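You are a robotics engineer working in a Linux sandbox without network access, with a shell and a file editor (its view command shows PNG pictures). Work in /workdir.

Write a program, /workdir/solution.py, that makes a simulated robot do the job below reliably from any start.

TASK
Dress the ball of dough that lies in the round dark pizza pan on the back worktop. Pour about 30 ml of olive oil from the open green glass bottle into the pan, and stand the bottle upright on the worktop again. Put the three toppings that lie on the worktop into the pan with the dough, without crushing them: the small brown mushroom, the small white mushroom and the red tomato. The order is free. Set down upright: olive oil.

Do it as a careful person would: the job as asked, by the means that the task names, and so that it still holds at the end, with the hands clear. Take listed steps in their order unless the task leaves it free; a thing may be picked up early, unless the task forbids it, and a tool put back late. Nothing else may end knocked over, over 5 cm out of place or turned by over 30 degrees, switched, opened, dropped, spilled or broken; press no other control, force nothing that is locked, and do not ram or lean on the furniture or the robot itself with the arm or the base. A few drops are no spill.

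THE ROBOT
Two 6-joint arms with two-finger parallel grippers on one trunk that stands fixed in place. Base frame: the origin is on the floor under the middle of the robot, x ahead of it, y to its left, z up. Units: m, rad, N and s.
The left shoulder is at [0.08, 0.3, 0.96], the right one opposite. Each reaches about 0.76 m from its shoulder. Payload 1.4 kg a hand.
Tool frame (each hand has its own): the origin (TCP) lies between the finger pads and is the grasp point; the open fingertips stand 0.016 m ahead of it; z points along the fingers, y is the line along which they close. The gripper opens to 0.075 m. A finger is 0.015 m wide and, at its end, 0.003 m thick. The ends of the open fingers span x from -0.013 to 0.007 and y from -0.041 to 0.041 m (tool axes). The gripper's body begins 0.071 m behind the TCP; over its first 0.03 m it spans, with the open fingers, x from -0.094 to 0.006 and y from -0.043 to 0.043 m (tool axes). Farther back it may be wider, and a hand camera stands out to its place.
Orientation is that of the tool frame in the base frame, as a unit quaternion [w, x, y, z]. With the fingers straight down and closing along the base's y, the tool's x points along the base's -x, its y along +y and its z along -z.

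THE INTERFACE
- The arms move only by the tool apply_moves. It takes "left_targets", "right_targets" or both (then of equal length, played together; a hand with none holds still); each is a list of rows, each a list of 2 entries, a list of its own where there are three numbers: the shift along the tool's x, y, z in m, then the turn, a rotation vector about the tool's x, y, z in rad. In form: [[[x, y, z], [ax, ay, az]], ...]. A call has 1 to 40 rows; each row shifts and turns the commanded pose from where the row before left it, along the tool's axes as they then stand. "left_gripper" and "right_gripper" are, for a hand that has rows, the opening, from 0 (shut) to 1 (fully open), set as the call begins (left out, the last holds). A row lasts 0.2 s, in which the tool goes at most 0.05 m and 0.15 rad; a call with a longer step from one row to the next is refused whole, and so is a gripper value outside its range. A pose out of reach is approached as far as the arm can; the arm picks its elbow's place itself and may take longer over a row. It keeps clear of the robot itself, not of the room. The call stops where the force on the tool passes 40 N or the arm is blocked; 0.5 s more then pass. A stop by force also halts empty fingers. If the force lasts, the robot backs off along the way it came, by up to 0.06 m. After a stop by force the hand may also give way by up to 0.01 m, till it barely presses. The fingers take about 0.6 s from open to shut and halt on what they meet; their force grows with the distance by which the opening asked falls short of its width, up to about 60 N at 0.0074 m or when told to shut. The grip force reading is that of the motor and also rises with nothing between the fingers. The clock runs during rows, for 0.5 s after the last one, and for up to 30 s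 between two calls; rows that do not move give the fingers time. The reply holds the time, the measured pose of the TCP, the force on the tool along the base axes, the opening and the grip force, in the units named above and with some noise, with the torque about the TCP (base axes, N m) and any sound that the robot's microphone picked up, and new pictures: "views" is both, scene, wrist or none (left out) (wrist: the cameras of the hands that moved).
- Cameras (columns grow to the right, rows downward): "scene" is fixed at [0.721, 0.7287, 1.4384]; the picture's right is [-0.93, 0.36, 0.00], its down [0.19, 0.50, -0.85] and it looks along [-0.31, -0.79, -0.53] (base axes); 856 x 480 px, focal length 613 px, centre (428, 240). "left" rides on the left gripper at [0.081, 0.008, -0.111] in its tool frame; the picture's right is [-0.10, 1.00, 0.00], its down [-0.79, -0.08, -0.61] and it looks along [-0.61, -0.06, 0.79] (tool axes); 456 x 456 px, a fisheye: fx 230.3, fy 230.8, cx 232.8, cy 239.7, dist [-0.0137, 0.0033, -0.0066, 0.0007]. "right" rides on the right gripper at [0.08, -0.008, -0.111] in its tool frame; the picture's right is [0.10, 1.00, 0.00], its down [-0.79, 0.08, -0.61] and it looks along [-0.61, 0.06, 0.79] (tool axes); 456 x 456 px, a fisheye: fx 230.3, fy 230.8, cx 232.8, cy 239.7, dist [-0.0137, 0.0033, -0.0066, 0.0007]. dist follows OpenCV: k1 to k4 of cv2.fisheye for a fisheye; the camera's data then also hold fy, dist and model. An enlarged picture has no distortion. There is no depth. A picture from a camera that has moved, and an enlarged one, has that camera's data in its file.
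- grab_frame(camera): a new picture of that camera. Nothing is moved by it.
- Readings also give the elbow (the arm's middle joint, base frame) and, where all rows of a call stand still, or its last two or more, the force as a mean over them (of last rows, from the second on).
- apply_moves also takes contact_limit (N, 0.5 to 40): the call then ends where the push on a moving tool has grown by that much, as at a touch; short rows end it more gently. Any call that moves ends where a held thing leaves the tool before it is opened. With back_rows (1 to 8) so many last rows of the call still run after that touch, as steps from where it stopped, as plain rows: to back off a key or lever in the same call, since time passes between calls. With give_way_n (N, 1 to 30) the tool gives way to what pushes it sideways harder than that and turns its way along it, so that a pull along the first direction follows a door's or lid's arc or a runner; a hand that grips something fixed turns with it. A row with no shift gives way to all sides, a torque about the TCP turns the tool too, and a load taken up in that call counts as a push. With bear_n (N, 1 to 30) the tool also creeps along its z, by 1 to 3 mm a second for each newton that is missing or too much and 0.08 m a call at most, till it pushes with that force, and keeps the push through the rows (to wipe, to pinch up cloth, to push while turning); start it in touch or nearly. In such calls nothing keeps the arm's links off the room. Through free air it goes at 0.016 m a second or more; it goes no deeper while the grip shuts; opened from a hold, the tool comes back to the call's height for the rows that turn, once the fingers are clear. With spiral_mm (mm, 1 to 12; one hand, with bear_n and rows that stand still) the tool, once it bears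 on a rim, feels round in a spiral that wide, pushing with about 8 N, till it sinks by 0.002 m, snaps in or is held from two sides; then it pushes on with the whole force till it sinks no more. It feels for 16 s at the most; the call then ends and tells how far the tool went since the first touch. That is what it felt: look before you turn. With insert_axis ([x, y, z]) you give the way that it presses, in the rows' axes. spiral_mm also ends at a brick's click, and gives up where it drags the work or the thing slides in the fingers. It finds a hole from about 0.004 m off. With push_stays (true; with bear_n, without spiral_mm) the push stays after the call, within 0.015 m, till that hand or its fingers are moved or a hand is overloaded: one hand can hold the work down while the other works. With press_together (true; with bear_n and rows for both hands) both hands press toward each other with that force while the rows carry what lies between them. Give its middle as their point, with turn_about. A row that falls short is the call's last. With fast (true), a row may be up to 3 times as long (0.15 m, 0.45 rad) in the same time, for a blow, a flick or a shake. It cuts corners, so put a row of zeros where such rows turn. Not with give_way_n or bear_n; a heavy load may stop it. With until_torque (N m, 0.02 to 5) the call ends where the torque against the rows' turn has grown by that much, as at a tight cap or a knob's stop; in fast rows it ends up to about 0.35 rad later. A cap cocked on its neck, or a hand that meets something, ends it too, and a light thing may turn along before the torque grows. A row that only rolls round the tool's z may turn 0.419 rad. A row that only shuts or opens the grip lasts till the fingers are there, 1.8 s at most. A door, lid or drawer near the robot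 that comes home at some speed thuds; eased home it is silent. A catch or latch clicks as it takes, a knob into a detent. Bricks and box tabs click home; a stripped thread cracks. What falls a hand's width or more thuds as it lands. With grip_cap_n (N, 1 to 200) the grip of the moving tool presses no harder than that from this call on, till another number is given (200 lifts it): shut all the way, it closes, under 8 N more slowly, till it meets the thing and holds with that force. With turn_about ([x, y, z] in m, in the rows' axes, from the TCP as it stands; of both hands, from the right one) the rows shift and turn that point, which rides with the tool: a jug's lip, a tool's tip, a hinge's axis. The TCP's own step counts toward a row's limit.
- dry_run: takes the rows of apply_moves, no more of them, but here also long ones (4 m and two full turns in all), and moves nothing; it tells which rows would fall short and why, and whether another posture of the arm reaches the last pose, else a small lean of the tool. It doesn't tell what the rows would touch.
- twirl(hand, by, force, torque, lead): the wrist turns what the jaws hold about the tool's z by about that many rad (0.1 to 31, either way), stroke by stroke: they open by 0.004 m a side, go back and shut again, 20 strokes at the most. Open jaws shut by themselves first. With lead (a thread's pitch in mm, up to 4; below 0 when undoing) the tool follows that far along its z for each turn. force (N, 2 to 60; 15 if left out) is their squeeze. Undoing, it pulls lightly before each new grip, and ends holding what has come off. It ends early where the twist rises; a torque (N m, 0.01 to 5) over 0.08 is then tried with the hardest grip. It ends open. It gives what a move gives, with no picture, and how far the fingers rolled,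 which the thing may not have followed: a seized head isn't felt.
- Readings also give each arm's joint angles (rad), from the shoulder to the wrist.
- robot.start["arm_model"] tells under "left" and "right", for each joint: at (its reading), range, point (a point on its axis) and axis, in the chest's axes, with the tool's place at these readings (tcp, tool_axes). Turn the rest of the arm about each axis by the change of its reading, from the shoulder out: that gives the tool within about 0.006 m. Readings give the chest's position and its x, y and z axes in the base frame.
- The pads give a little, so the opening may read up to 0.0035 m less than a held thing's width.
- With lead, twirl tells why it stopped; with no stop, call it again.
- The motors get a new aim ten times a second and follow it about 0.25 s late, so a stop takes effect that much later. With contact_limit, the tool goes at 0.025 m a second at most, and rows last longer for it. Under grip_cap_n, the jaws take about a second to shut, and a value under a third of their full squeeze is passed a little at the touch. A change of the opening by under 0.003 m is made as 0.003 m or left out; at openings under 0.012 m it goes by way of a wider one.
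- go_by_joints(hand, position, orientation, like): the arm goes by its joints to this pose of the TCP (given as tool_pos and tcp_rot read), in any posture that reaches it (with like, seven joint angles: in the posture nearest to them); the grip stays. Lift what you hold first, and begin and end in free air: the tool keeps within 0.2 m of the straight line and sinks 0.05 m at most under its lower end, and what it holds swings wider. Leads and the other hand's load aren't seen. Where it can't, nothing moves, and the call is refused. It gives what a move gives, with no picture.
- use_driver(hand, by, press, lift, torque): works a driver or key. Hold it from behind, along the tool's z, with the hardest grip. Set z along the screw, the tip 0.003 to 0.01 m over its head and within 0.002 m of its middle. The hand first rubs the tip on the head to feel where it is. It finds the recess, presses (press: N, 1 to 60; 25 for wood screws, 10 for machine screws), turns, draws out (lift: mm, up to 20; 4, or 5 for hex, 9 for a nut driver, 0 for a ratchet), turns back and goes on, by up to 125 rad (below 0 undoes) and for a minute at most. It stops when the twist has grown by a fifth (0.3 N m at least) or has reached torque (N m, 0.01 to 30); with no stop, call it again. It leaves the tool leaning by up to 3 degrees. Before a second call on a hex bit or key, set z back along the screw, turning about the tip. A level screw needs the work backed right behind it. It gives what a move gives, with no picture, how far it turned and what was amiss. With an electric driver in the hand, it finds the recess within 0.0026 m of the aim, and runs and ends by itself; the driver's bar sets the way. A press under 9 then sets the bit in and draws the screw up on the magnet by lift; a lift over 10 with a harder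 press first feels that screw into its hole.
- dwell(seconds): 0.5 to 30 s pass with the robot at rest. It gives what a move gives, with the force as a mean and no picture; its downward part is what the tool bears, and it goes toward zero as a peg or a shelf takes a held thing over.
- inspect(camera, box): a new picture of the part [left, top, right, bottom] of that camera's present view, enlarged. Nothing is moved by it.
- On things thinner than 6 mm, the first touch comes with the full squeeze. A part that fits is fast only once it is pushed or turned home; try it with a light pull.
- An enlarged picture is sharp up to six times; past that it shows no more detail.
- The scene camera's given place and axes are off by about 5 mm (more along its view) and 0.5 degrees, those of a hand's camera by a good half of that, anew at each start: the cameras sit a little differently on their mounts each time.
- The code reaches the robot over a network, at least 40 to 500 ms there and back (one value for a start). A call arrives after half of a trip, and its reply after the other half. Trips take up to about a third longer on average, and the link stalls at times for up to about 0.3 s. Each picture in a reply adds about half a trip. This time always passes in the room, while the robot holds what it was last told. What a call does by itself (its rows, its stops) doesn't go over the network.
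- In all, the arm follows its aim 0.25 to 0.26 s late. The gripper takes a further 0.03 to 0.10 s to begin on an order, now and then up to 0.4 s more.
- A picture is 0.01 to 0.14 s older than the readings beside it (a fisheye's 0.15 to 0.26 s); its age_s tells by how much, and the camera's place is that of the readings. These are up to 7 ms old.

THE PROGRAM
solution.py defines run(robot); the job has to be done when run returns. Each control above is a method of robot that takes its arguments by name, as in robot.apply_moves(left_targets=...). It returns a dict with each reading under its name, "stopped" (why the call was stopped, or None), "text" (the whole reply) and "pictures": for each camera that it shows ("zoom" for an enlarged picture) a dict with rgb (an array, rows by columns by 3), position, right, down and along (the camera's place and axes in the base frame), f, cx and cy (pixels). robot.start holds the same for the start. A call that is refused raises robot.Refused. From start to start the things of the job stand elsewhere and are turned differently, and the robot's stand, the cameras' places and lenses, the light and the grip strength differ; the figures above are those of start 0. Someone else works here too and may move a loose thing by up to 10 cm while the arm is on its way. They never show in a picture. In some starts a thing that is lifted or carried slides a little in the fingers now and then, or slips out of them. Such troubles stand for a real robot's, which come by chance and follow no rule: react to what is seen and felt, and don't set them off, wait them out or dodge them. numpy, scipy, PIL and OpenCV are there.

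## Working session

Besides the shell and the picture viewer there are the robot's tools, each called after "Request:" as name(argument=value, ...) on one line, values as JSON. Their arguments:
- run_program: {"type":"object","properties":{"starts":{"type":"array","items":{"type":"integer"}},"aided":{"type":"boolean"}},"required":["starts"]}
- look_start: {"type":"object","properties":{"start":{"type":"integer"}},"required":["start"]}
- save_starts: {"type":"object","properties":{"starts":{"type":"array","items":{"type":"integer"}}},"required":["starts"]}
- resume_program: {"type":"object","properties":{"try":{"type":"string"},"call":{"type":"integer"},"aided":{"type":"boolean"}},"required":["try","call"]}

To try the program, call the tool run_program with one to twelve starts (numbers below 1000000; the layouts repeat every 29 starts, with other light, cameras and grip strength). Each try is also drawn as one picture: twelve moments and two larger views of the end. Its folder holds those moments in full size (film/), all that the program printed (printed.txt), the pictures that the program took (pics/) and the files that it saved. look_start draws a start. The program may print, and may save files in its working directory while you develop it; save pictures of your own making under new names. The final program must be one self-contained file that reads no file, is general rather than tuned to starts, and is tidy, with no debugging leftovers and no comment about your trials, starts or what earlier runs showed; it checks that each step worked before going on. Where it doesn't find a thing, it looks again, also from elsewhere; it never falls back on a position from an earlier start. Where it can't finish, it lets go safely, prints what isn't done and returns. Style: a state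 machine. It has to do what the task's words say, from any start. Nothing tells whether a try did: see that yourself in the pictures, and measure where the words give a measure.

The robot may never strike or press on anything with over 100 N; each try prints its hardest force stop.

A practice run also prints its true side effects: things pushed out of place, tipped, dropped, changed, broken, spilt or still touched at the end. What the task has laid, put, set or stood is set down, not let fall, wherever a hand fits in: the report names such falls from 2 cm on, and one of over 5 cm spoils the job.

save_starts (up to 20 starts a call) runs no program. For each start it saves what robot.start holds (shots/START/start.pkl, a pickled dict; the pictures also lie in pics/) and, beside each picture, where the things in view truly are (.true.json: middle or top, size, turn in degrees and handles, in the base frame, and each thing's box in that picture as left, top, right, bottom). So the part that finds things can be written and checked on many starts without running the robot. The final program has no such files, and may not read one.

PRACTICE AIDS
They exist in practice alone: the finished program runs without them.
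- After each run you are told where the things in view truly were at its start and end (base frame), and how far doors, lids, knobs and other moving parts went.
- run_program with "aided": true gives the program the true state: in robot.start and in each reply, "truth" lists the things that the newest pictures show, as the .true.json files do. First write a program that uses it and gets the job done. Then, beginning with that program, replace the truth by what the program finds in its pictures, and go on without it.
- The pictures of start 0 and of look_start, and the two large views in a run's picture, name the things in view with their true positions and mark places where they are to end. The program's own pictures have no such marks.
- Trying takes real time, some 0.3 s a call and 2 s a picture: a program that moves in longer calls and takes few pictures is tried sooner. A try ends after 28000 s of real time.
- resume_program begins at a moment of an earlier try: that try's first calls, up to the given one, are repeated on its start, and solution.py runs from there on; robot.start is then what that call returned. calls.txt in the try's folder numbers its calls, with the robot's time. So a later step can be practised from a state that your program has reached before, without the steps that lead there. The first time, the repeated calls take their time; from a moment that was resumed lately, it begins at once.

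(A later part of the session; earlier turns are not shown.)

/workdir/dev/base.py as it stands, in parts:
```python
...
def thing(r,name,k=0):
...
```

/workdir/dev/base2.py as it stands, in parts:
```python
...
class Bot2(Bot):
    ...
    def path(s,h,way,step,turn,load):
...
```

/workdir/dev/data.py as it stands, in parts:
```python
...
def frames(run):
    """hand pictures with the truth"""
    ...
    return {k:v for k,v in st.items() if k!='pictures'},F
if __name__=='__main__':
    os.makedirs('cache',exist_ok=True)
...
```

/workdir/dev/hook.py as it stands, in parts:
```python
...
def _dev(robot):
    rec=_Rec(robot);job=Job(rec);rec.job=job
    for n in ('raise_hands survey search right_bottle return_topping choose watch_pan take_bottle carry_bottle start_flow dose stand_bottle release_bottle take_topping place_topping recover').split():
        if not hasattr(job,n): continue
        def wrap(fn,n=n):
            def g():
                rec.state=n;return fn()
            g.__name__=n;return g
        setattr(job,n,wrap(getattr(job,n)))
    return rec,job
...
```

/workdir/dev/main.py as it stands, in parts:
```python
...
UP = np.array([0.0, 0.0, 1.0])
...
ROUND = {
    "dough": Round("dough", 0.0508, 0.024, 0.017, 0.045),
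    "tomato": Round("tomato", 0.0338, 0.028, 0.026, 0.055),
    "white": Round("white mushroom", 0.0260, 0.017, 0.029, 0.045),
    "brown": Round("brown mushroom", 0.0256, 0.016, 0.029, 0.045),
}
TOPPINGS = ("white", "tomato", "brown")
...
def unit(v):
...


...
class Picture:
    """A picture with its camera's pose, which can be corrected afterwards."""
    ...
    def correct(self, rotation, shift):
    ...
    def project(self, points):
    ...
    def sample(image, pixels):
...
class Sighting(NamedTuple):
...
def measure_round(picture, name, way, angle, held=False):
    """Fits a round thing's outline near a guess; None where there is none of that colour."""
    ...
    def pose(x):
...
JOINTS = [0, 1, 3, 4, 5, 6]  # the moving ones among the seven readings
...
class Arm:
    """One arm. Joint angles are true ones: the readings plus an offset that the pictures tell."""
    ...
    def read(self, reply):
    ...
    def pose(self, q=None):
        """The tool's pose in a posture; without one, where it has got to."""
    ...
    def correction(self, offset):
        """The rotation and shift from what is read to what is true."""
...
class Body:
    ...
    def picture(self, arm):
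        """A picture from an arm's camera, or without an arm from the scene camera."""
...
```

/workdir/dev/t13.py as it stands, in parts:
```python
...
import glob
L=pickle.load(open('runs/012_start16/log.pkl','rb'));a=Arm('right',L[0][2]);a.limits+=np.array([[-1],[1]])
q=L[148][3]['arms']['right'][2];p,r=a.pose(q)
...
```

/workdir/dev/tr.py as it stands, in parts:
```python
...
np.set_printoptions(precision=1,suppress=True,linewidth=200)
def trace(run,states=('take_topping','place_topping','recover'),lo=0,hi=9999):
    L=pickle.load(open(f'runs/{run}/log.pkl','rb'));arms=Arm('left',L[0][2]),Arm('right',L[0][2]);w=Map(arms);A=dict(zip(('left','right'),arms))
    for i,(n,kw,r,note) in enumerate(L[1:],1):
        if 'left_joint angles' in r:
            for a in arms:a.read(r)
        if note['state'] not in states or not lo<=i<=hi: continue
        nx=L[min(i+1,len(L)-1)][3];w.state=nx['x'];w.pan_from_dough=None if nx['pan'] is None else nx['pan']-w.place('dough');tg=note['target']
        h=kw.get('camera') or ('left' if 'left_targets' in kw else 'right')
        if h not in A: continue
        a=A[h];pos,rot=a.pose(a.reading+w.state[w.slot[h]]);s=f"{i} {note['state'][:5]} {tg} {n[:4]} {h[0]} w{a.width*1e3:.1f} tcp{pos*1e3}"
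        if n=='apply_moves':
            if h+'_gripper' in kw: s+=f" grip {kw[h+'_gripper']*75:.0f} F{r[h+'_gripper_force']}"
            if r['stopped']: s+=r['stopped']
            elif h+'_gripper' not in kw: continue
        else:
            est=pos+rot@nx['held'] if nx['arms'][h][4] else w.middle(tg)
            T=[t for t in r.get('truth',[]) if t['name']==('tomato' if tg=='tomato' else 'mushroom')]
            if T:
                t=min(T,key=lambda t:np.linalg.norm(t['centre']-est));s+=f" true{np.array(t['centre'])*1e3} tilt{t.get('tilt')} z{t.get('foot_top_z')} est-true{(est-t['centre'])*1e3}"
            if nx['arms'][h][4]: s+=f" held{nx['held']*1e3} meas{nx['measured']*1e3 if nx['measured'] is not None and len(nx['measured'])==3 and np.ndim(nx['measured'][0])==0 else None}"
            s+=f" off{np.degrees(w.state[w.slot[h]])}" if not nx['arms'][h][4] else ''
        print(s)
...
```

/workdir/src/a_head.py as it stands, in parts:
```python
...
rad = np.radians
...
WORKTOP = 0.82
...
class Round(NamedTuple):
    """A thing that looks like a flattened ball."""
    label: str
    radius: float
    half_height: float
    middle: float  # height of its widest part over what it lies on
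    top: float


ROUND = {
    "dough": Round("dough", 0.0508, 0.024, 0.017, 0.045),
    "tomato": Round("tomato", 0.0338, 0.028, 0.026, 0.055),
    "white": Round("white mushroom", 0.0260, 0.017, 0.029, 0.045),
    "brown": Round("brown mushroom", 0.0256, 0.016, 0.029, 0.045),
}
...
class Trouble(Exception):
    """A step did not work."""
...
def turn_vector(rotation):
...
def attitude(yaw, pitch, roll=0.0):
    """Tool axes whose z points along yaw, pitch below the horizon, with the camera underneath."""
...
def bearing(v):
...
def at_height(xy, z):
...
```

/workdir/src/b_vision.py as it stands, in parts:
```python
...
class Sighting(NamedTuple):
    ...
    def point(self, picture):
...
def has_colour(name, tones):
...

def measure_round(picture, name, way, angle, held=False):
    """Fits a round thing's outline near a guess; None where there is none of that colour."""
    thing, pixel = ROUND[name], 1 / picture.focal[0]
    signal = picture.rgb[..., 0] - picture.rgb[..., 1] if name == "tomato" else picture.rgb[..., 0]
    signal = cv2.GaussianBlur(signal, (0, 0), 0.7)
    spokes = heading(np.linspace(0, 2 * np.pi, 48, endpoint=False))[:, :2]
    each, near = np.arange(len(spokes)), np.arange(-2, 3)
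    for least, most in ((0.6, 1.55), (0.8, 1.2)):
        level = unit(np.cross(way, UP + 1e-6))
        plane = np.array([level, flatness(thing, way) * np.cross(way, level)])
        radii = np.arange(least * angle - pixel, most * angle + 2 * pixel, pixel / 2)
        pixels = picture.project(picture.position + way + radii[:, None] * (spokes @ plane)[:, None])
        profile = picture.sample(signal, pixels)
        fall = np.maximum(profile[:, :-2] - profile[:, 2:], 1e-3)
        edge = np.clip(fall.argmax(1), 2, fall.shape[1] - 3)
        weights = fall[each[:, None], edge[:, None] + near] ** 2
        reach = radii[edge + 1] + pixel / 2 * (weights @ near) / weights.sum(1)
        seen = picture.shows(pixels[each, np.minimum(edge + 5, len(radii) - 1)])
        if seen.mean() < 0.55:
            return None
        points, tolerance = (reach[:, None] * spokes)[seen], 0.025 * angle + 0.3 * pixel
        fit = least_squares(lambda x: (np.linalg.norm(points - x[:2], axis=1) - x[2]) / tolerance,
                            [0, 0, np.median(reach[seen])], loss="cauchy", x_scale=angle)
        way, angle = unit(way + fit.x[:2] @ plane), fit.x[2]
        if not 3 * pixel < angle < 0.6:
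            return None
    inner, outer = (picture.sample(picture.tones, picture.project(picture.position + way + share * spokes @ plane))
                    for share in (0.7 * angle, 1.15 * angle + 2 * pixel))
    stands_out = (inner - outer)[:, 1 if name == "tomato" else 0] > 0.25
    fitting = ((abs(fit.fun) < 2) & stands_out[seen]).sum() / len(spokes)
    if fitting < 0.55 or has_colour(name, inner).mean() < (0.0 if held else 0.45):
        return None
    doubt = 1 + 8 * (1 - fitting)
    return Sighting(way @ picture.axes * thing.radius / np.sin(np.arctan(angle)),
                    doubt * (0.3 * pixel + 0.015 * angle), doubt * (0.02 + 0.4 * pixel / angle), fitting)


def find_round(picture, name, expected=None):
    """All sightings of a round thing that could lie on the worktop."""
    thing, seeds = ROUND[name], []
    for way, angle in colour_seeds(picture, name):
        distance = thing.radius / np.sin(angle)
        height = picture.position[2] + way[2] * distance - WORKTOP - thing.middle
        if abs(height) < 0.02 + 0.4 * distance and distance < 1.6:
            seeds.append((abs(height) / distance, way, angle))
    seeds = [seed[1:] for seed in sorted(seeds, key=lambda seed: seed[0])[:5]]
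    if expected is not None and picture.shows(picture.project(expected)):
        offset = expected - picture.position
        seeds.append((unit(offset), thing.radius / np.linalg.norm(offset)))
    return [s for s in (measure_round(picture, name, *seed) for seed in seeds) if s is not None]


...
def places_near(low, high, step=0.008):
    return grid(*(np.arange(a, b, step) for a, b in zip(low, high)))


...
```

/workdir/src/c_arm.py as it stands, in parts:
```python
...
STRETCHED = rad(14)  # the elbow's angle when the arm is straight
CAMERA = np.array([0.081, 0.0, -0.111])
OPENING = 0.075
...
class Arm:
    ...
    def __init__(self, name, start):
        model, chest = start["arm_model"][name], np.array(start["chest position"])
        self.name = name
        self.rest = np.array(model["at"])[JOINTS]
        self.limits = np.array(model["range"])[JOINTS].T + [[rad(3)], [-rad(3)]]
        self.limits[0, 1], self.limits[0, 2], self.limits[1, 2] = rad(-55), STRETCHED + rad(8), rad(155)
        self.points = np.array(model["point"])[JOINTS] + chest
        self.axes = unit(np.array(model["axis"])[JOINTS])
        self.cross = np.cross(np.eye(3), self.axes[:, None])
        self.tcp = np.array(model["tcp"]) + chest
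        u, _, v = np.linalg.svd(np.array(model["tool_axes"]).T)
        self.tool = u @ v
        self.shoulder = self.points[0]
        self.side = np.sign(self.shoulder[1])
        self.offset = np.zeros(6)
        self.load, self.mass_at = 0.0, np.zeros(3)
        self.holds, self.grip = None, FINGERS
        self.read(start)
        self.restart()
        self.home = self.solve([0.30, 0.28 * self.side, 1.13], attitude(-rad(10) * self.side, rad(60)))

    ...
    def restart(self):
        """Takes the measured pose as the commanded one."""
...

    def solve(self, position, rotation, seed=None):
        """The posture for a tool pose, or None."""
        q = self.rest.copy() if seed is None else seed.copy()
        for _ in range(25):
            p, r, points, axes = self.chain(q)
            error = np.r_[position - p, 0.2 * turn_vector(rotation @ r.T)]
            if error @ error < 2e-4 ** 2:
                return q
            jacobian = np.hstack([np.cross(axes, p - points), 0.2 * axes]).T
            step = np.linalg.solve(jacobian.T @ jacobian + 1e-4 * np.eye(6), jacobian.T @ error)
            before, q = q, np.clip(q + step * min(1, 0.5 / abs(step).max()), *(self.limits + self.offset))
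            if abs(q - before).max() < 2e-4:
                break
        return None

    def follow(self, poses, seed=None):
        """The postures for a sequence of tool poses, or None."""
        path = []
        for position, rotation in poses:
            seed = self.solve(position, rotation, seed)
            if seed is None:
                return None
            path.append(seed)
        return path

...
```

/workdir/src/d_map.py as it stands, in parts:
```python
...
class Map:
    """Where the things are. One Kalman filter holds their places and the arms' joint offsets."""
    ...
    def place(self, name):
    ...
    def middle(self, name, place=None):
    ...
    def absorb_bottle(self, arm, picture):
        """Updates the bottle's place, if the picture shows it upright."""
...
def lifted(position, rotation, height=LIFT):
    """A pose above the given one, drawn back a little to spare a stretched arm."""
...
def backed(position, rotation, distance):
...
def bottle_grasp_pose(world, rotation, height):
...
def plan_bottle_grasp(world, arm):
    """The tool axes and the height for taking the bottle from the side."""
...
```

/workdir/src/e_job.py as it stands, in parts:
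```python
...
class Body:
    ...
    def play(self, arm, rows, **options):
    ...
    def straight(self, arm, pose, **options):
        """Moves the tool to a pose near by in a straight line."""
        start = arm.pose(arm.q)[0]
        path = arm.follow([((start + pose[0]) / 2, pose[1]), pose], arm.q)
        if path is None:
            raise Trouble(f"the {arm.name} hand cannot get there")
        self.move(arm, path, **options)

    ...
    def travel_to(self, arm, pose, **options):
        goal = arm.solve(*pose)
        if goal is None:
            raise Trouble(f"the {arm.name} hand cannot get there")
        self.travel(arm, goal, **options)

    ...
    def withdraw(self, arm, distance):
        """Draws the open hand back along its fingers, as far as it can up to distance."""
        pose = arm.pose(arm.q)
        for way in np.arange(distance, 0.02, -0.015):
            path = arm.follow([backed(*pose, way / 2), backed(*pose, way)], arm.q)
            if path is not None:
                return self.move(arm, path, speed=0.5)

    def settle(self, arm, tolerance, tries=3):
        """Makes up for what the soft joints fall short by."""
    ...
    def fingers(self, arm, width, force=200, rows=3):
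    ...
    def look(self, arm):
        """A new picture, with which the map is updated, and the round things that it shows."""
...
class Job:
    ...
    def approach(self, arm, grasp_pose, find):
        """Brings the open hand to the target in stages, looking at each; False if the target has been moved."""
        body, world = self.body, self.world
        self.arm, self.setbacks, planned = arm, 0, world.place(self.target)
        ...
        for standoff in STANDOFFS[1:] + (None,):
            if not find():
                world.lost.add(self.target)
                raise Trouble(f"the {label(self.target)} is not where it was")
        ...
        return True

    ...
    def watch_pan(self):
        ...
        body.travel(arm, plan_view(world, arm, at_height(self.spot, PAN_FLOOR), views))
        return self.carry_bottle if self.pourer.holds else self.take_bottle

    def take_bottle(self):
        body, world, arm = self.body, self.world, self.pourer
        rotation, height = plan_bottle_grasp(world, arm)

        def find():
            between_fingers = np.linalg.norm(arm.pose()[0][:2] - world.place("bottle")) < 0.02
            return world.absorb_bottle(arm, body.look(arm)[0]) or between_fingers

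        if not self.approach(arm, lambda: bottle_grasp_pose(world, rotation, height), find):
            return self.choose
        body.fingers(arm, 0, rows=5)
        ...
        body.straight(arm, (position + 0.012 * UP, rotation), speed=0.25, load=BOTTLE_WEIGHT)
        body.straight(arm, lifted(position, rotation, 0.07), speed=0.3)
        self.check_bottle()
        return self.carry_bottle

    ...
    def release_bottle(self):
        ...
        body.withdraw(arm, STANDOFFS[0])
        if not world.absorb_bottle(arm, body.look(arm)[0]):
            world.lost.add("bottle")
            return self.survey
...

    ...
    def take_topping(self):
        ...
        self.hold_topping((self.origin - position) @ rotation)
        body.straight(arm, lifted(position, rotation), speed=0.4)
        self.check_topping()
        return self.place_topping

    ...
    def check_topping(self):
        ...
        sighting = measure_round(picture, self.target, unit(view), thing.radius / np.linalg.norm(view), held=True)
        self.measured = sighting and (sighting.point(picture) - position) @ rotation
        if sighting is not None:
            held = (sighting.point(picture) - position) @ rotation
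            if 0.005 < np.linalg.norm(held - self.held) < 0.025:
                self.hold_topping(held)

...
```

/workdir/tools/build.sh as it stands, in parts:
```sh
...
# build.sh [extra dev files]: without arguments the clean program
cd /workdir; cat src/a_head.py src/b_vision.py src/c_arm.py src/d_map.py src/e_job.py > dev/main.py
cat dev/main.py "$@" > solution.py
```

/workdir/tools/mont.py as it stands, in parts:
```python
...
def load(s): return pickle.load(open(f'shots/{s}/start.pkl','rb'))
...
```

View /workdir/view/a.png

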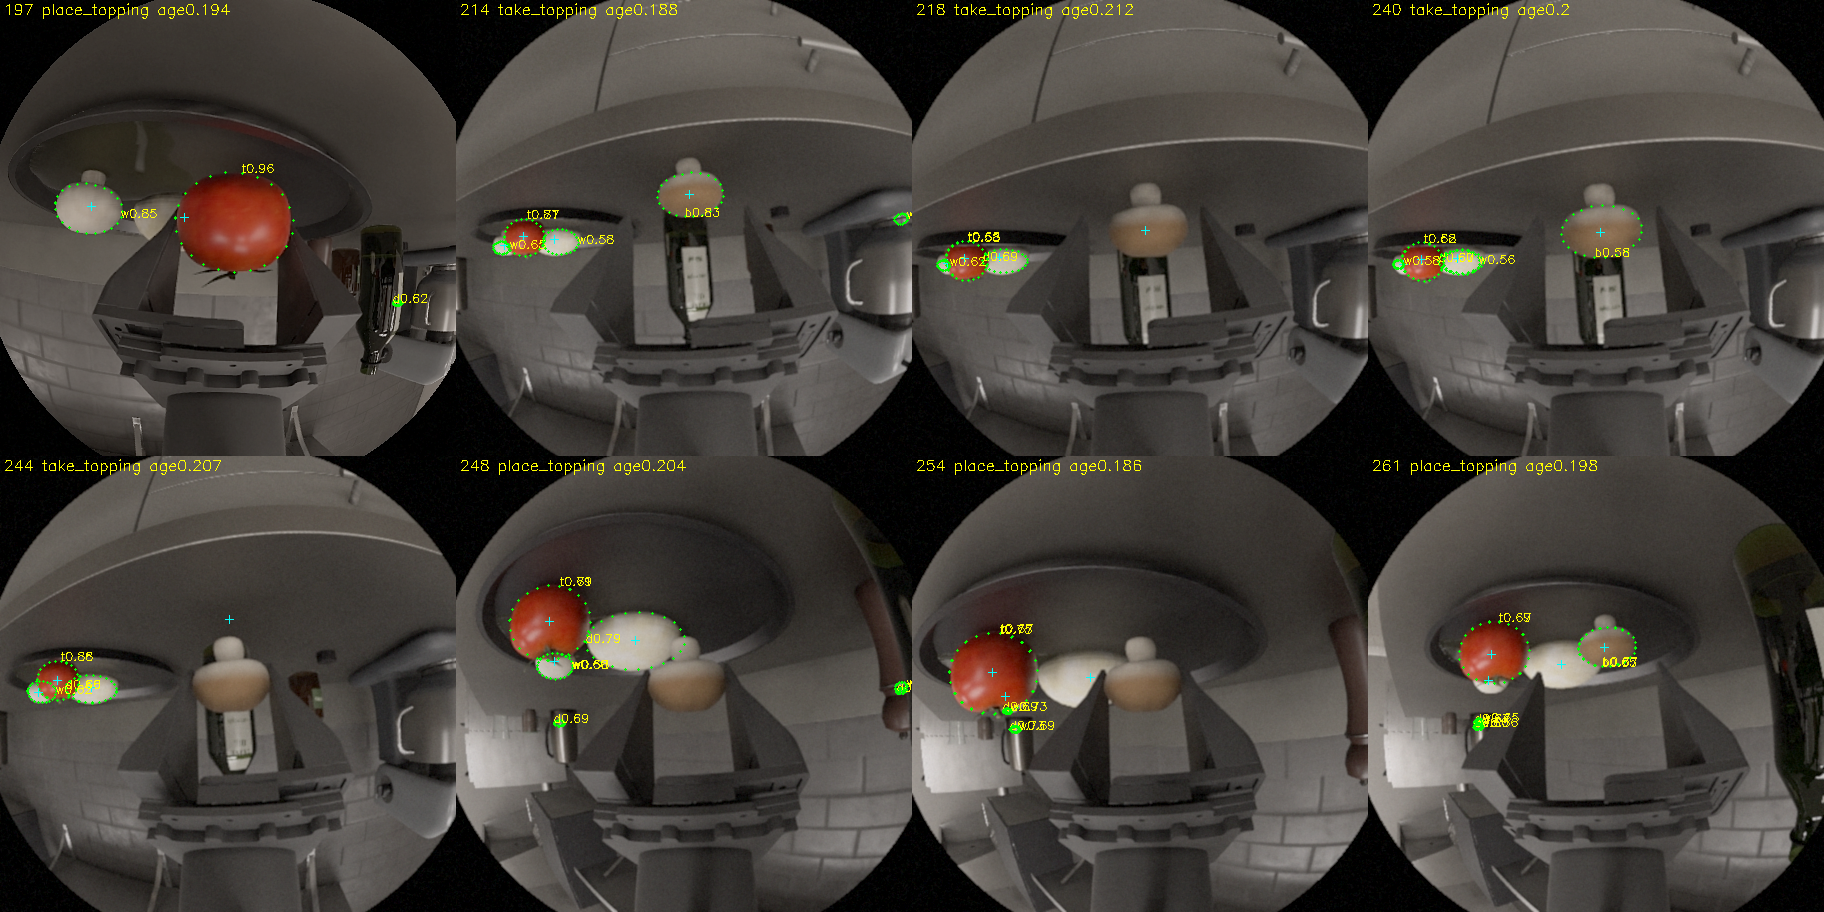

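```bash
cd /workdir; cat > dev/crop.py <<'E'
from data import *
RUNS=['012_start4','012_start10','012_start16','012_start26','015_start29','015_start31','015_start1','015_start7','015_start8','015_start15']
def cases(runs):
    for run in runs:
        st,F=frames(run)
        for f in F:
            n=f['note']['target']
            if n not in TOPPINGS or f['state'] not in('take_topping','place_topping'): continue
            p=Picture(f['data']);a=Arm(f['h'],st);a.reading=f['q'];x=f['x'];a.offset=x[:6] if f['h']=='left' else x[6:12];p.correct(*a.correction(a.offset))
            w=Map((Arm('left',st),Arm('right',st)));w.state=x;w.pan_from_dough=np.zeros(2)
            pos,rot=a.pose()
            g=pos+rot@f['note']['held'] if f['holds'] else w.middle(n)
            yield dict(run=run,i=f['i'],n=n,p=p,g=g,held=bool(f['holds']),pos=pos,rot=rot,T=f['T'].get(n),state=f['state'])
if __name__=='__main__':
    C=list(cases(RUNS));pickle.dump(C,open('cache/cases.pkl','wb')) if 0 else None
    rows=[]
    for n in TOPPINGS:
        ims=[]
        for c in C:
            if c['n']!=n: continue
            p=c['p'];v=c['g']-p.position;d=np.linalg.norm(v)
            if d>.16: continue
            way=unit(v);lv=unit(np.cross(way,UP));up=np.cross(lv,way);s=np.arange(-.042,.042,.0006)
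            im=p.sample(p.rgb,p.project(c['g']+s[None,:,None]*lv-s[:,None,None]*up))[...,::-1]
            im=(255*(im/255)**.7).astype(np.uint8).copy();S=measure_round(p,n,way,ROUND[n].radius/d,held=c['held'])
            cv2.putText(im,f"{np.degrees(-np.arcsin(way[2])):.0f} {'H' if c['held'] else ''} {S.quality if S else 0:.2f}",(2,12),0,.4,(0,255,255));ims.append(im)
        ims=ims[::max(len(ims)//24,1)][:24];ims+=[0*ims[0]]*(24-len(ims));rows+=[np.hstack(ims[:12]),np.hstack(ims[12:])]
    cv2.imwrite('view/a.png',np.vstack(rows))
E
python dev/crop.py
```

```text
(no output)
```

View /workdir/view/a.png

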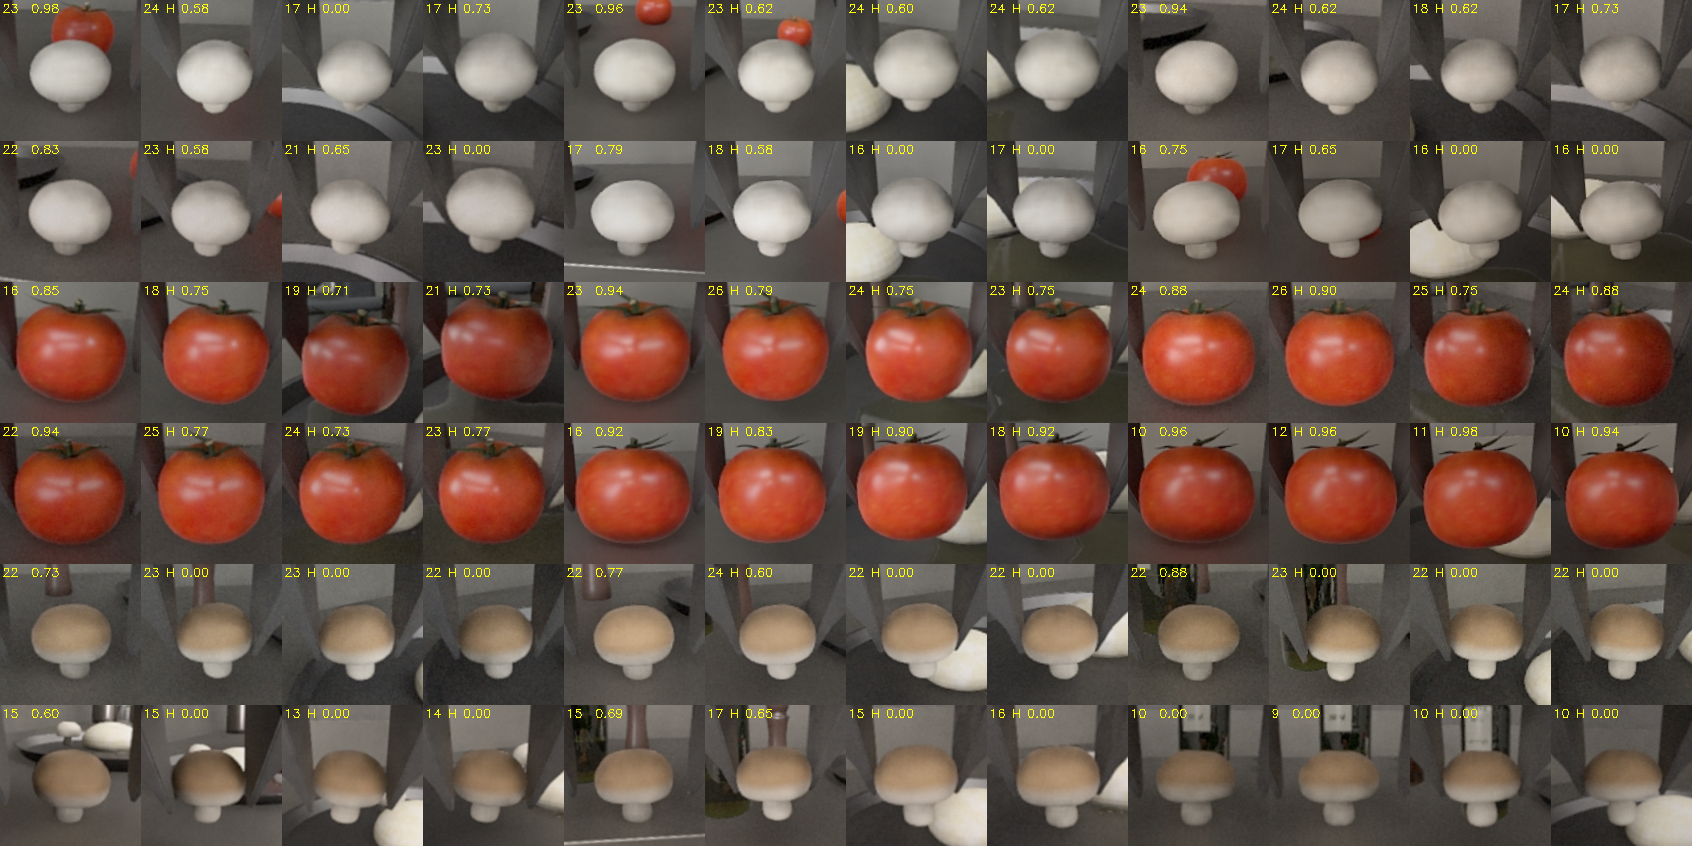

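```bash
cd /workdir; cat > dev/ev1.py <<'E'
from crop import *
import crop,main,collections
def ev(C,fn,tag):
    R=collections.defaultdict(list)
    for c in C:
        p=c['p'];n=c['n'];v=c['g']-p.position;d=np.linalg.norm(v)
        S=fn(p,n,unit(v),ROUND[n].radius/d,held=c['held'])
        k=(n,'held' if c['held'] else 'near' if d<.15 else 'mid' if c['state']=='take_topping' else 'after')
        R[k].append((S.quality,*((S.point(p)-c['g'])@c['rot']*1e3)) if S else (0,np.nan,np.nan,np.nan))
    print(tag)
    for k in sorted(R):
        a=np.array(R[k]);ok=a[:,0]>0
        print('  ',k,f'{ok.sum()}/{len(a)}','q',np.percentile(a[:,0],[0,20,50]),'err',np.nanmedian(a[:,1:],0),np.nanstd(a[:,1:],0))
if __name__=='__main__':
    C=list(cases(RUNS))
    src=open('src/b_vision.py').read();i=src.index('def measure_round');j=src.index('def find_round');base=src[i:j]
    def var(*subs):
        s=base
        for a,b in subs:
            assert a in s,a
            s=s.replace(a,b)
        g=dict(vars(main));exec(s,g);return g['measure_round']
    sig=('''signal = picture.rgb[..., 0] - picture.rgb[..., 1] if name == "tomato" else picture.rgb[..., 0]''','''signal = picture.rgb @ np.float32({"tomato": (1, -1, 0), "brown": (2, 0, -1)}.get(name, (1, 0, 0)))''')
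    so=('''(inner - outer)[:, 1 if name == "tomato" else 0] > 0.25''','''(inner - outer) @ {"tomato": (0, 1, 0), "brown": (1, 1, 1)}.get(name, (1, 0, 0)) > 0.25''')
    ev(C,var(),'base');ev(C,var(sig,so),'colour')
    ev(C,var(sig,so,('fitting < 0.55','fitting < (0.4 if held else 0.55)')),'colour+.4')
    ev(C,var(sig,so,('fitting < 0.55','fitting < (0.4 if held else 0.55)'),('0.025 * angle + 0.3','0.032 * angle + 0.25')),'colour+.4+tol')
E
python dev/ev1.py
```

```text
base
   ('brown', 'after') 9/10 q [0.    0.617 0.729] err [-1.669 -0.093  2.704] [1.731 0.205 2.642]
   ('brown', 'held') 9/30 q [0. 0. 0.] err [-2.959  0.237  8.009] [2.661 1.354 5.14 ]
   ('brown', 'mid') 21/22 q [0.    0.812 0.875] err [-0.768 -0.083  2.343] [1.097 0.429 1.9  ]
   ('brown', 'near') 9/11 q [0.    0.583 0.667] err [-2.285 -0.185  3.593] [2.752 0.508 3.145]
   ('tomato', 'after') 9/9 q [0.812 0.846 0.896] err [ 0.455  0.009 -0.753] [2.011 0.159 3.936]
   ('tomato', 'held') 28/28 q [0.688 0.729 0.76 ] err [-0.737  0.751  3.108] [2.094 1.522 3.961]
   ('tomato', 'mid') 20/20 q [0.833 0.854 0.875] err [ 0.668 -0.011 -1.072] [1.107 0.633 2.342]
   ('tomato', 'near') 10/10 q [0.729 0.792 0.875] err [-0.263  0.657  0.869] [1.207 0.616 1.779]
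   ('white', 'after') 10/10 q [0.562 0.775 0.854] err [-0.322  0.088  2.247] [2.526 0.27  6.482]
   ('white', 'held') 22/30 q [0.    0.    0.594] err [-3.69   1.032  6.955] [2.829 1.509 5.9  ]
   ('white', 'mid') 22/22 q [0.854 0.9   0.927] err [-0.876  0.076  2.736] [0.983 0.325 2.07 ]
   ('white', 'near') 10/10 q [0.75  0.808 0.917] err [-1.187  0.645  2.986] [1.16  0.387 1.321]
colour
   ('brown', 'after') 9/10 q [0.    0.621 0.812] err [-0.409 -0.05   2.148] [2.141 0.247 2.417]
   ('brown', 'held') 12/30 q [0. 0. 0.] err [-3.63   0.582  8.609] [2.702 1.545 5.553]
   ('brown', 'mid') 22/22 q [0.667 0.8   0.885] err [-1.233 -0.118  2.908] [3.236 0.772 4.698]
   ('brown', 'near') 11/11 q [0.604 0.708 0.771] err [-2.474 -0.199  4.562] [2.697 0.587 3.106]
   ('tomato', 'after') 9/9 q [0.812 0.846 0.896] err [ 0.455  0.009 -0.753] [2.011 0.159 3.936]
   ('tomato', 'held') 28/28 q [0.688 0.729 0.76 ] err [-0.737  0.751  3.108] [2.094 1.522 3.961]
   ('tomato', 'mid') 20/20 q [0.833 0.854 0.875] err [ 0.668 -0.011 -1.072] [1.107 0.633 2.342]
   ('tomato', 'near') 10/10 q [0.729 0.792 0.875] err [-0.263  0.657  0.869] [1.207 0.616 1.779]
   ('white', 'after') 10/10 q [0.562 0.775 0.854] err [-0.322  0.088  2.247] [2.526 0.27  6.482]
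   ('white', 'held') 22/30 q [0.    0.    0.594] err [-3.69   1.032  6.955] [2.829 1.509 5.9  ]
   ('white', 'mid') 22/22 q [0.854 0.9   0.927] err [-0.876  0.076  2.736] [0.983 0.325 2.07 ]
   ('white', 'near') 10/10 q [0.75  0.808 0.917] err [-1.187  0.645  2.986] [1.16  0.387 1.321]
colour+.4
   ('brown', 'after') 9/10 q [0.    0.621 0.812] err [-0.409 -0.05   2.148] [2.141 0.247 2.417]
   ('brown', 'held') 27/30 q [0.    0.458 0.542] err [-3.755 -1.017  6.118] [4.198 2.16  6.942]
   ('brown', 'mid') 22/22 q [0.667 0.8   0.885] err [-1.233 -0.118  2.908] [3.236 0.772 4.698]
   ('brown', 'near') 11/11 q [0.604 0.708 0.771] err [-2.474 -0.199  4.562] [2.697 0.587 3.106]
   ('tomato', 'after') 9/9 q [0.812 0.846 0.896] err [ 0.455  0.009 -0.753] [2.011 0.159 3.936]
   ('tomato', 'held') 28/28 q [0.688 0.729 0.76 ] err [-0.737  0.751  3.108] [2.094 1.522 3.961]
   ('tomato', 'mid') 20/20 q [0.833 0.854 0.875] err [ 0.668 -0.011 -1.072] [1.107 0.633 2.342]
   ('tomato', 'near') 10/10 q [0.729 0.792 0.875] err [-0.263  0.657  0.869] [1.207 0.616 1.779]
   ('white', 'after') 10/10 q [0.562 0.775 0.854] err [-0.322  0.088  2.247] [2.526 0.27  6.482]
   ('white', 'held') 30/30 q [0.438 0.542 0.594] err [-3.635  0.86   6.332] [2.987 1.506 6.534]
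   ('white', 'mid') 22/22 q [0.854 0.9   0.927] err [-0.876  0.076  2.736] [0.983 0.325 2.07 ]
   ('white', 'near') 10/10 q [0.75  0.808 0.917] err [-1.187  0.645  2.986] [1.16  0.387 1.321]
colour+.4+tol
   ('brown', 'after') 10/10 q [0.562 0.704 0.865] err [-1.277 -0.007  2.58 ] [2.208 0.291 3.47 ]
   ('brown', 'held') 28/30 q [0.    0.517 0.615] err [-3.953 -0.745  7.008] [3.139 1.732 5.579]
   ('brown', 'mid') 22/22 q [0.646 0.854 0.917] err [-1.298 -0.068  2.986] [3.287 0.79  4.748]
   ('brown', 'near') 11/11 q [0.667 0.812 0.854] err [-2.496 -0.144  4.896] [2.626 0.606 3.06 ]
   ('tomato', 'after') 9/9 q [0.833 0.875 0.896] err [ 0.399  0.013 -0.358] [2.004 0.153 3.883]
   ('tomato', 'held') 28/28 q [0.688 0.779 0.833] err [-0.789  0.693  3.35 ] [2.104 1.523 3.996]
   ('tomato', 'mid') 20/20 q [0.854 0.875 0.896] err [ 0.592  0.008 -1.194] [1.074 0.618 2.278]
   ('tomato', 'near') 10/10 q [0.771 0.842 0.885] err [-0.297  0.636  1.095] [1.17  0.636 1.736]
   ('white', 'after') 10/10 q [0.667 0.787 0.906] err [-0.338  0.071  2.319] [2.477 0.256 6.423]
   ('white', 'held') 30/30 q [0.458 0.596 0.646] err [-3.405  0.955  5.945] [3.125 1.402 6.848]
   ('white', 'mid') 22/22 q [0.875 0.917 0.938] err [-0.808  0.074  2.604] [1.    0.319 2.107]
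   ('white', 'near') 10/10 q [0.771 0.9   0.948] err [-1.151  0.646  3.02 ] [1.149 0.429 1.287]
```

```bash
cd /workdir; python - <<'E'
import sys;sys.path.insert(0,'dev')
from main import *
import pickle
np.set_printoptions(precision=1,suppress=True,linewidth=200)
L=pickle.load(open('runs/015_start15/log.pkl','rb'));a=Arm('left',L[0][2]);print(np.degrees(a.limits),np.degrees(np.array(L[0][2]['arm_model']['left']['range'])[JOINTS].T))
for i in range(8,40):
    n,kw,r,note=L[i]
    if 'left_joint angles' in r: a.read(r);print(i,note['state'],n,np.degrees(a.reading),np.degrees(note['arms']['left'][0]),np.degrees(note['x'][:6]))
E
```

```text
[[-145.  -55.   22.  -85.    5. -115.]
 [ 170.  115.  155.   85.  175.  115.]] [[-148.  -88.    2.  -88.    2. -118.]
 [ 173.  118.  175.   88.  178.  118.]]
8 watch_pan apply_moves [  3.4 -14.7  83.4  81.   86.9  -5.4] [  3.6 -14.8  83.5  81.5  86.8  -5.6] [ 0.1  0.3 -0.1  2.   0.   1.4]
9 take_bottle apply_moves [ 30.9 -33.  152.7   4.1 135.9  25.9] [ 31.2 -33.  153.2   3.6 136.2  26.2] [ 0.1  0.3 -0.1  2.   0.   1.4]
10 take_bottle dwell [ 30.9 -33.  152.7   4.1 135.9  25.9] [ 31.2 -33.  153.2   3.6 136.2  26.2] [ 0.1  0.3 -0.1  2.   0.   1.4]
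13 recover dwell [ 30.9 -33.  152.7   4.1 135.9  25.9] [ 31.2 -33.  153.2   3.6 136.2  26.2] [-0.2  0.2  0.7  3.2 -0.9  1.6]
14 recover apply_moves [ 30.9 -33.  152.7   4.1 135.9  25.9] [ 31.2 -33.  153.2   3.6 136.2  26.2] [-0.2  0.2  0.7  3.2 -0.9  1.6]
15 recover apply_moves [ 57.5 -36.7 141.   50.3 152.7  62.6] [ 58.  -37.1 140.4  50.6 153.2  62.8] [-0.2  0.2  0.7  3.2 -0.9  1.6]
16 survey apply_moves [  3.6 -15.1  83.1  77.9  87.8  -7.1] [  3.8 -14.9  82.8  78.3  87.7  -7.1] [-0.2  0.2  0.7  3.2 -0.9  1.6]
17 survey apply_moves [  3.6 -15.1  83.1  77.9  87.8  -7.1] [  3.8 -14.9  82.8  78.3  87.7  -7.1] [-0.2  0.2  0.7  3.2 -0.9  1.6]
18 survey dwell [  3.6 -15.1  83.1  77.9  87.8  -7.1] [  3.8 -14.9  82.8  78.3  87.7  -7.1] [-0.2  0.2  0.7  3.2 -0.9  1.6]
20 survey dwell [  3.6 -15.1  83.1  77.9  87.8  -7.1] [  3.8 -14.9  82.8  78.3  87.7  -7.1] [-0.2  0.2  0.7  3.2 -0.9  1.6]
23 watch_pan apply_moves [  3.6 -15.1  83.   77.9  87.8  -7.1] [  3.8 -14.9  82.8  78.3  87.7  -7.1] [-0.6 -0.3  0.6  2.9 -0.6  1.2]
24 take_bottle apply_moves [ 33.8 -35.9 153.3   7.  138.5  28.5] [ 33.9 -36.2 153.6   6.9 138.7  28.5] [-0.6 -0.3  0.6  2.9 -0.6  1.2]
25 take_bottle dwell [ 33.8 -35.9 153.4   7.  138.5  28.5] [ 33.9 -36.2 153.6   6.9 138.7  28.5] [-0.6 -0.3  0.6  2.9 -0.6  1.2]
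28 take_bottle apply_moves [ 24.2 -26.7 155.1 -10.  131.   20.6] [ 24.1 -26.6 155.  -10.1 131.   20.6] [-0.6 -0.1  0.9  2.9 -1.   1.3]
29 take_bottle dwell [ 24.1 -26.7 155.1 -10.  131.   20.6] [ 24.1 -26.6 155.  -10.1 131.   20.6] [-0.6 -0.1  0.9  2.9 -1.   1.3]
30 take_bottle dwell [ 24.1 -26.6 155.1 -10.  131.   20.6] [ 24.1 -26.6 155.  -10.1 131.   20.6] [-0.6 -0.1  0.9  2.9 -1.   1.3]
32 take_bottle apply_moves [ 16.8 -14.8 154.2 -23.7 124.8  16. ] [ 16.5 -14.4 153.7 -24.1 124.6  15.7] [-0.4  0.   0.8  3.2 -1.   1.5]
33 take_bottle dwell [ 16.8 -14.8 154.2 -23.7 124.8  16. ] [ 16.5 -14.4 153.7 -24.1 124.6  15.7] [-0.4  0.   0.8  3.2 -1.   1.5]
34 take_bottle apply_moves [ 16.6 -14.5 153.8 -23.8 124.7  15.8] [ 16.5 -14.4 153.7 -24.1 124.6  15.7] [-0.4  0.   0.8  3.2 -1.   1.5]
35 take_bottle dwell [ 16.6 -14.5 153.8 -23.8 124.7  15.8] [ 16.5 -14.4 153.7 -24.1 124.6  15.7] [-0.4  0.   0.8  3.2 -1.   1.5]
36 take_bottle dwell [ 16.6 -14.5 153.8 -23.8 124.7  15.8] [ 16.5 -14.4 153.7 -24.1 124.6  15.7] [-0.4  0.   0.8  3.2 -1.   1.5]
38 take_bottle apply_moves [ 16.6 -14.4 153.8 -24.2 124.6  15.5] [ 16.5 -14.4 153.7 -24.1 124.6  15.7] [-0.4  0.8  0.3  3.3 -1.   1.6]
39 take_bottle apply_moves [ 16.5 -16.1 152.  -20.8 124.5  15.4] [ 16.6 -16.7 152.  -20.1 124.6  15.5] [-0.4  0.8  0.3  3.3 -1.   1.6]
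```

```bash
cd /workdir; python - <<'E'
def sub(path,*pairs):
    s=open(path).read()
    for a,b in pairs:
        assert s.count(a)==1,(path,a,s.count(a))
        s=s.replace(a,b)
    open(path,'w').write(s)
open('dev/ed.py','w').write('''def sub(path,*pairs):
    s=open(path).read()
    for a,b in pairs:
        assert s.count(a)==1,(path,a,s.count(a))
        s=s.replace(a,b)
    open(path,'w').write(s)
''')
sub('src/a_head.py',
('''    top: float

''','''    top: float
    channels: tuple = (1, 0, 0)  # the mix of red, green and blue in which its outline is clearest
    tones: tuple = (1, 0, 0)  # the mix of lightness, redness and yellowness by which it stands out

'''),
('0.028, 0.026, 0.055)','0.028, 0.026, 0.055, (1, -1, 0), (0, 1, 0))'),
('0.016, 0.029, 0.045)','0.016, 0.029, 0.045, (2, 0, -1), (1, 1, 1))'))
sub('src/b_vision.py',
('''    signal = picture.rgb[..., 0] - picture.rgb[..., 1] if name == "tomato" else picture.rgb[..., 0]
    signal = cv2.GaussianBlur(signal, (0, 0), 0.7)
''','''    signal = cv2.GaussianBlur(picture.rgb @ np.float32(thing.channels), (0, 0), 0.7)
'''),
('0.025 * angle + 0.3 * pixel','0.03 * angle + 0.25 * pixel'),
('''(inner - outer)[:, 1 if name == "tomato" else 0] > 0.25''','''(inner - outer) @ thing.tones > 0.25'''),
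('''    if fitting < 0.55 or has_colour(name, inner).mean() < (0.0 if held else 0.45):''','''    if fitting < 0.45 or not held and (fitting < 0.55 or has_colour(name, inner).mean() < 0.45):'''))
sub('src/c_arm.py',
('''    def solve(self, position, rotation, seed=None):
        """The posture for a tool pose, or None."""
        q = self.rest.copy() if seed is None else seed.copy()
''','''    def solve(self, position, rotation, seed=None, slack=0.0):
        """The posture for a tool pose, or None. Plans leave the slack in the joints' ranges for corrections."""
        q = self.rest.copy() if seed is None else seed.copy()
        low, high = self.limits + self.offset + [[-slack], [slack]]
'''),
('*(self.limits + self.offset))','low, high)'),
('def follow(self, poses, seed=None):','def follow(self, poses, seed=None, slack=0.0):'),
('seed = self.solve(position, rotation, seed)','seed = self.solve(position, rotation, seed, slack)'),
('+ [[rad(3)], [-rad(3)]]','+ [[rad(5)], [-rad(5)]]'),
('CAMERA = ','SLACK = rad(3)\nCAMERA = '))
sub('src/e_job.py',
('pose], arm.q)\n        if path is None','pose], arm.q, SLACK)\n        if path is None'),
('goal = arm.solve(*pose)','goal = arm.solve(*pose, slack=SLACK)'),
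('backed(*pose, way)], arm.q)','backed(*pose, way)], arm.q, SLACK)'),
('''            if not find():
                world.lost''','''            if not find() and standoff is not None:
                world.lost'''),
('''        def find():
            between_fingers = np.linalg.norm(arm.pose()[0][:2] - world.place("bottle")) < 0.02
            return world.absorb_bottle(arm, body.look(arm)[0]) or between_fingers

        if not self.approach(arm, lambda: bottle_grasp_pose(world, rotation, height), find):
''','''        if not self.approach(arm, lambda: bottle_grasp_pose(world, rotation, height), self.sees_bottle):
'''),
('''        rotation, height = plan_bottle_grasp(world, arm)

''','''        rotation, height = plan_bottle_grasp(world, arm)
'''),
('''    def take_bottle(self):
''','''    def sees_bottle(self):
        return self.world.absorb_bottle(self.pourer, self.body.look(self.pourer)[0])

    def sight_bottle(self):
        """Looks at the bottle from close by, but from a height at which the hand cannot touch it."""
        world, arm = self.world, self.pourer
        rotation = attitude(bearing(world.middle("bottle") - arm.shoulder), rad(48))
        self.body.travel_to(arm, backed(at_height(world.place("bottle"), WORKTOP + 0.15), rotation, 0.125))
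        self.sees_bottle()
        return self.take_bottle

    def take_bottle(self):
'''),
('if self.pourer.holds else self.take_bottle','if self.pourer.holds else self.sight_bottle'),
('''        if not world.absorb_bottle(arm, body.look(arm)[0]):
            world.lost''','''        if not self.sees_bottle():
            world.lost'''),
('''        body.straight(arm, lifted(position, rotation, 0.07), speed=0.3)
''','''        body.straight(arm, lifted(position, rotation, 0.07), speed=0.3, trim=np.zeros(6))
        body.settle(arm, 0.012, tries=2)
'''),
('''        body.straight(arm, lifted(position, rotation), speed=0.4)
''','''        body.straight(arm, lifted(position, rotation), speed=0.4, trim=np.zeros(6))
        body.settle(arm, 0.012, tries=2)
'''),
('''        self.measured = sighting and (sighting.point(picture) - position) @ rotation
        if sighting is not None:
            held = (sighting.point(picture) - position) @ rotation
            if 0.005 < np.linalg.norm(held - self.held) < 0.025:
''','''        self.measured = None
        if sighting is not None:
            # the fingers cover its sides, so only its direction counts, not its size
            held = (picture.position + picture.axes @ unit(sighting.offset) * np.linalg.norm(view) - position) @ rotation
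            self.measured = held
            if 0.003 < np.linalg.norm(held - self.held) < 0.025:
'''))
E
sed -i 's/watch_pan take_bottle/watch_pan sight_bottle take_bottle/' dev/hook.py
cat > dev/x3.py <<'E'
def DEV(rec,job):
    """toppings only, each let go once in mid carry"""
    body=job.body;job.oil_done=True;play=body.play;done=set()
    def play2(arm,rows,**o):
        if rec.state=='place_topping' and job.target not in done and len(rows)>14:
            done.add(job.target);k=int(len(rows)*0.25)
            play(arm,rows[:k]);play(arm,rows[k:k+4],grip_cap_n=200,**{arm.name+'_gripper':1.0});body.fingers(arm,0);arm.restart();raise Trouble('test drop')
        play(arm,rows,**o)
    body.play=play2
    ch=job.choose
    def choose():
        if not hasattr(job,'probed'):
            job.probed=1;a=job.pourer
            for x in (.34,.32,.30,.28,.26,.24):
                for z,pitch in ((.95,24),(.92,21)):
                    pos,rot=np.array([x,.28,z]),attitude(0,rad(pitch));q=a.solve(pos,rot,slack=rad(15))
                    if q is None: print(x,z,'no ik');continue
                    p0,r0=a.pose(a.commanded);p1,r1=a.pose(q-a.offset)
                    r=rec.r.dry_run(left_targets=[[((p1-p0)@r0).tolist(),turn_vector(r0.T@r1).tolist()]]);print(x,z,np.degrees(q).round(),r['text'][:110])
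        return ch()
    choose.__name__='choose';job.choose=choose
E
tools/build.sh dev/hook.py dev/x3.py; python dev/p1.py | grep -c FAIL
```

```text
0
```

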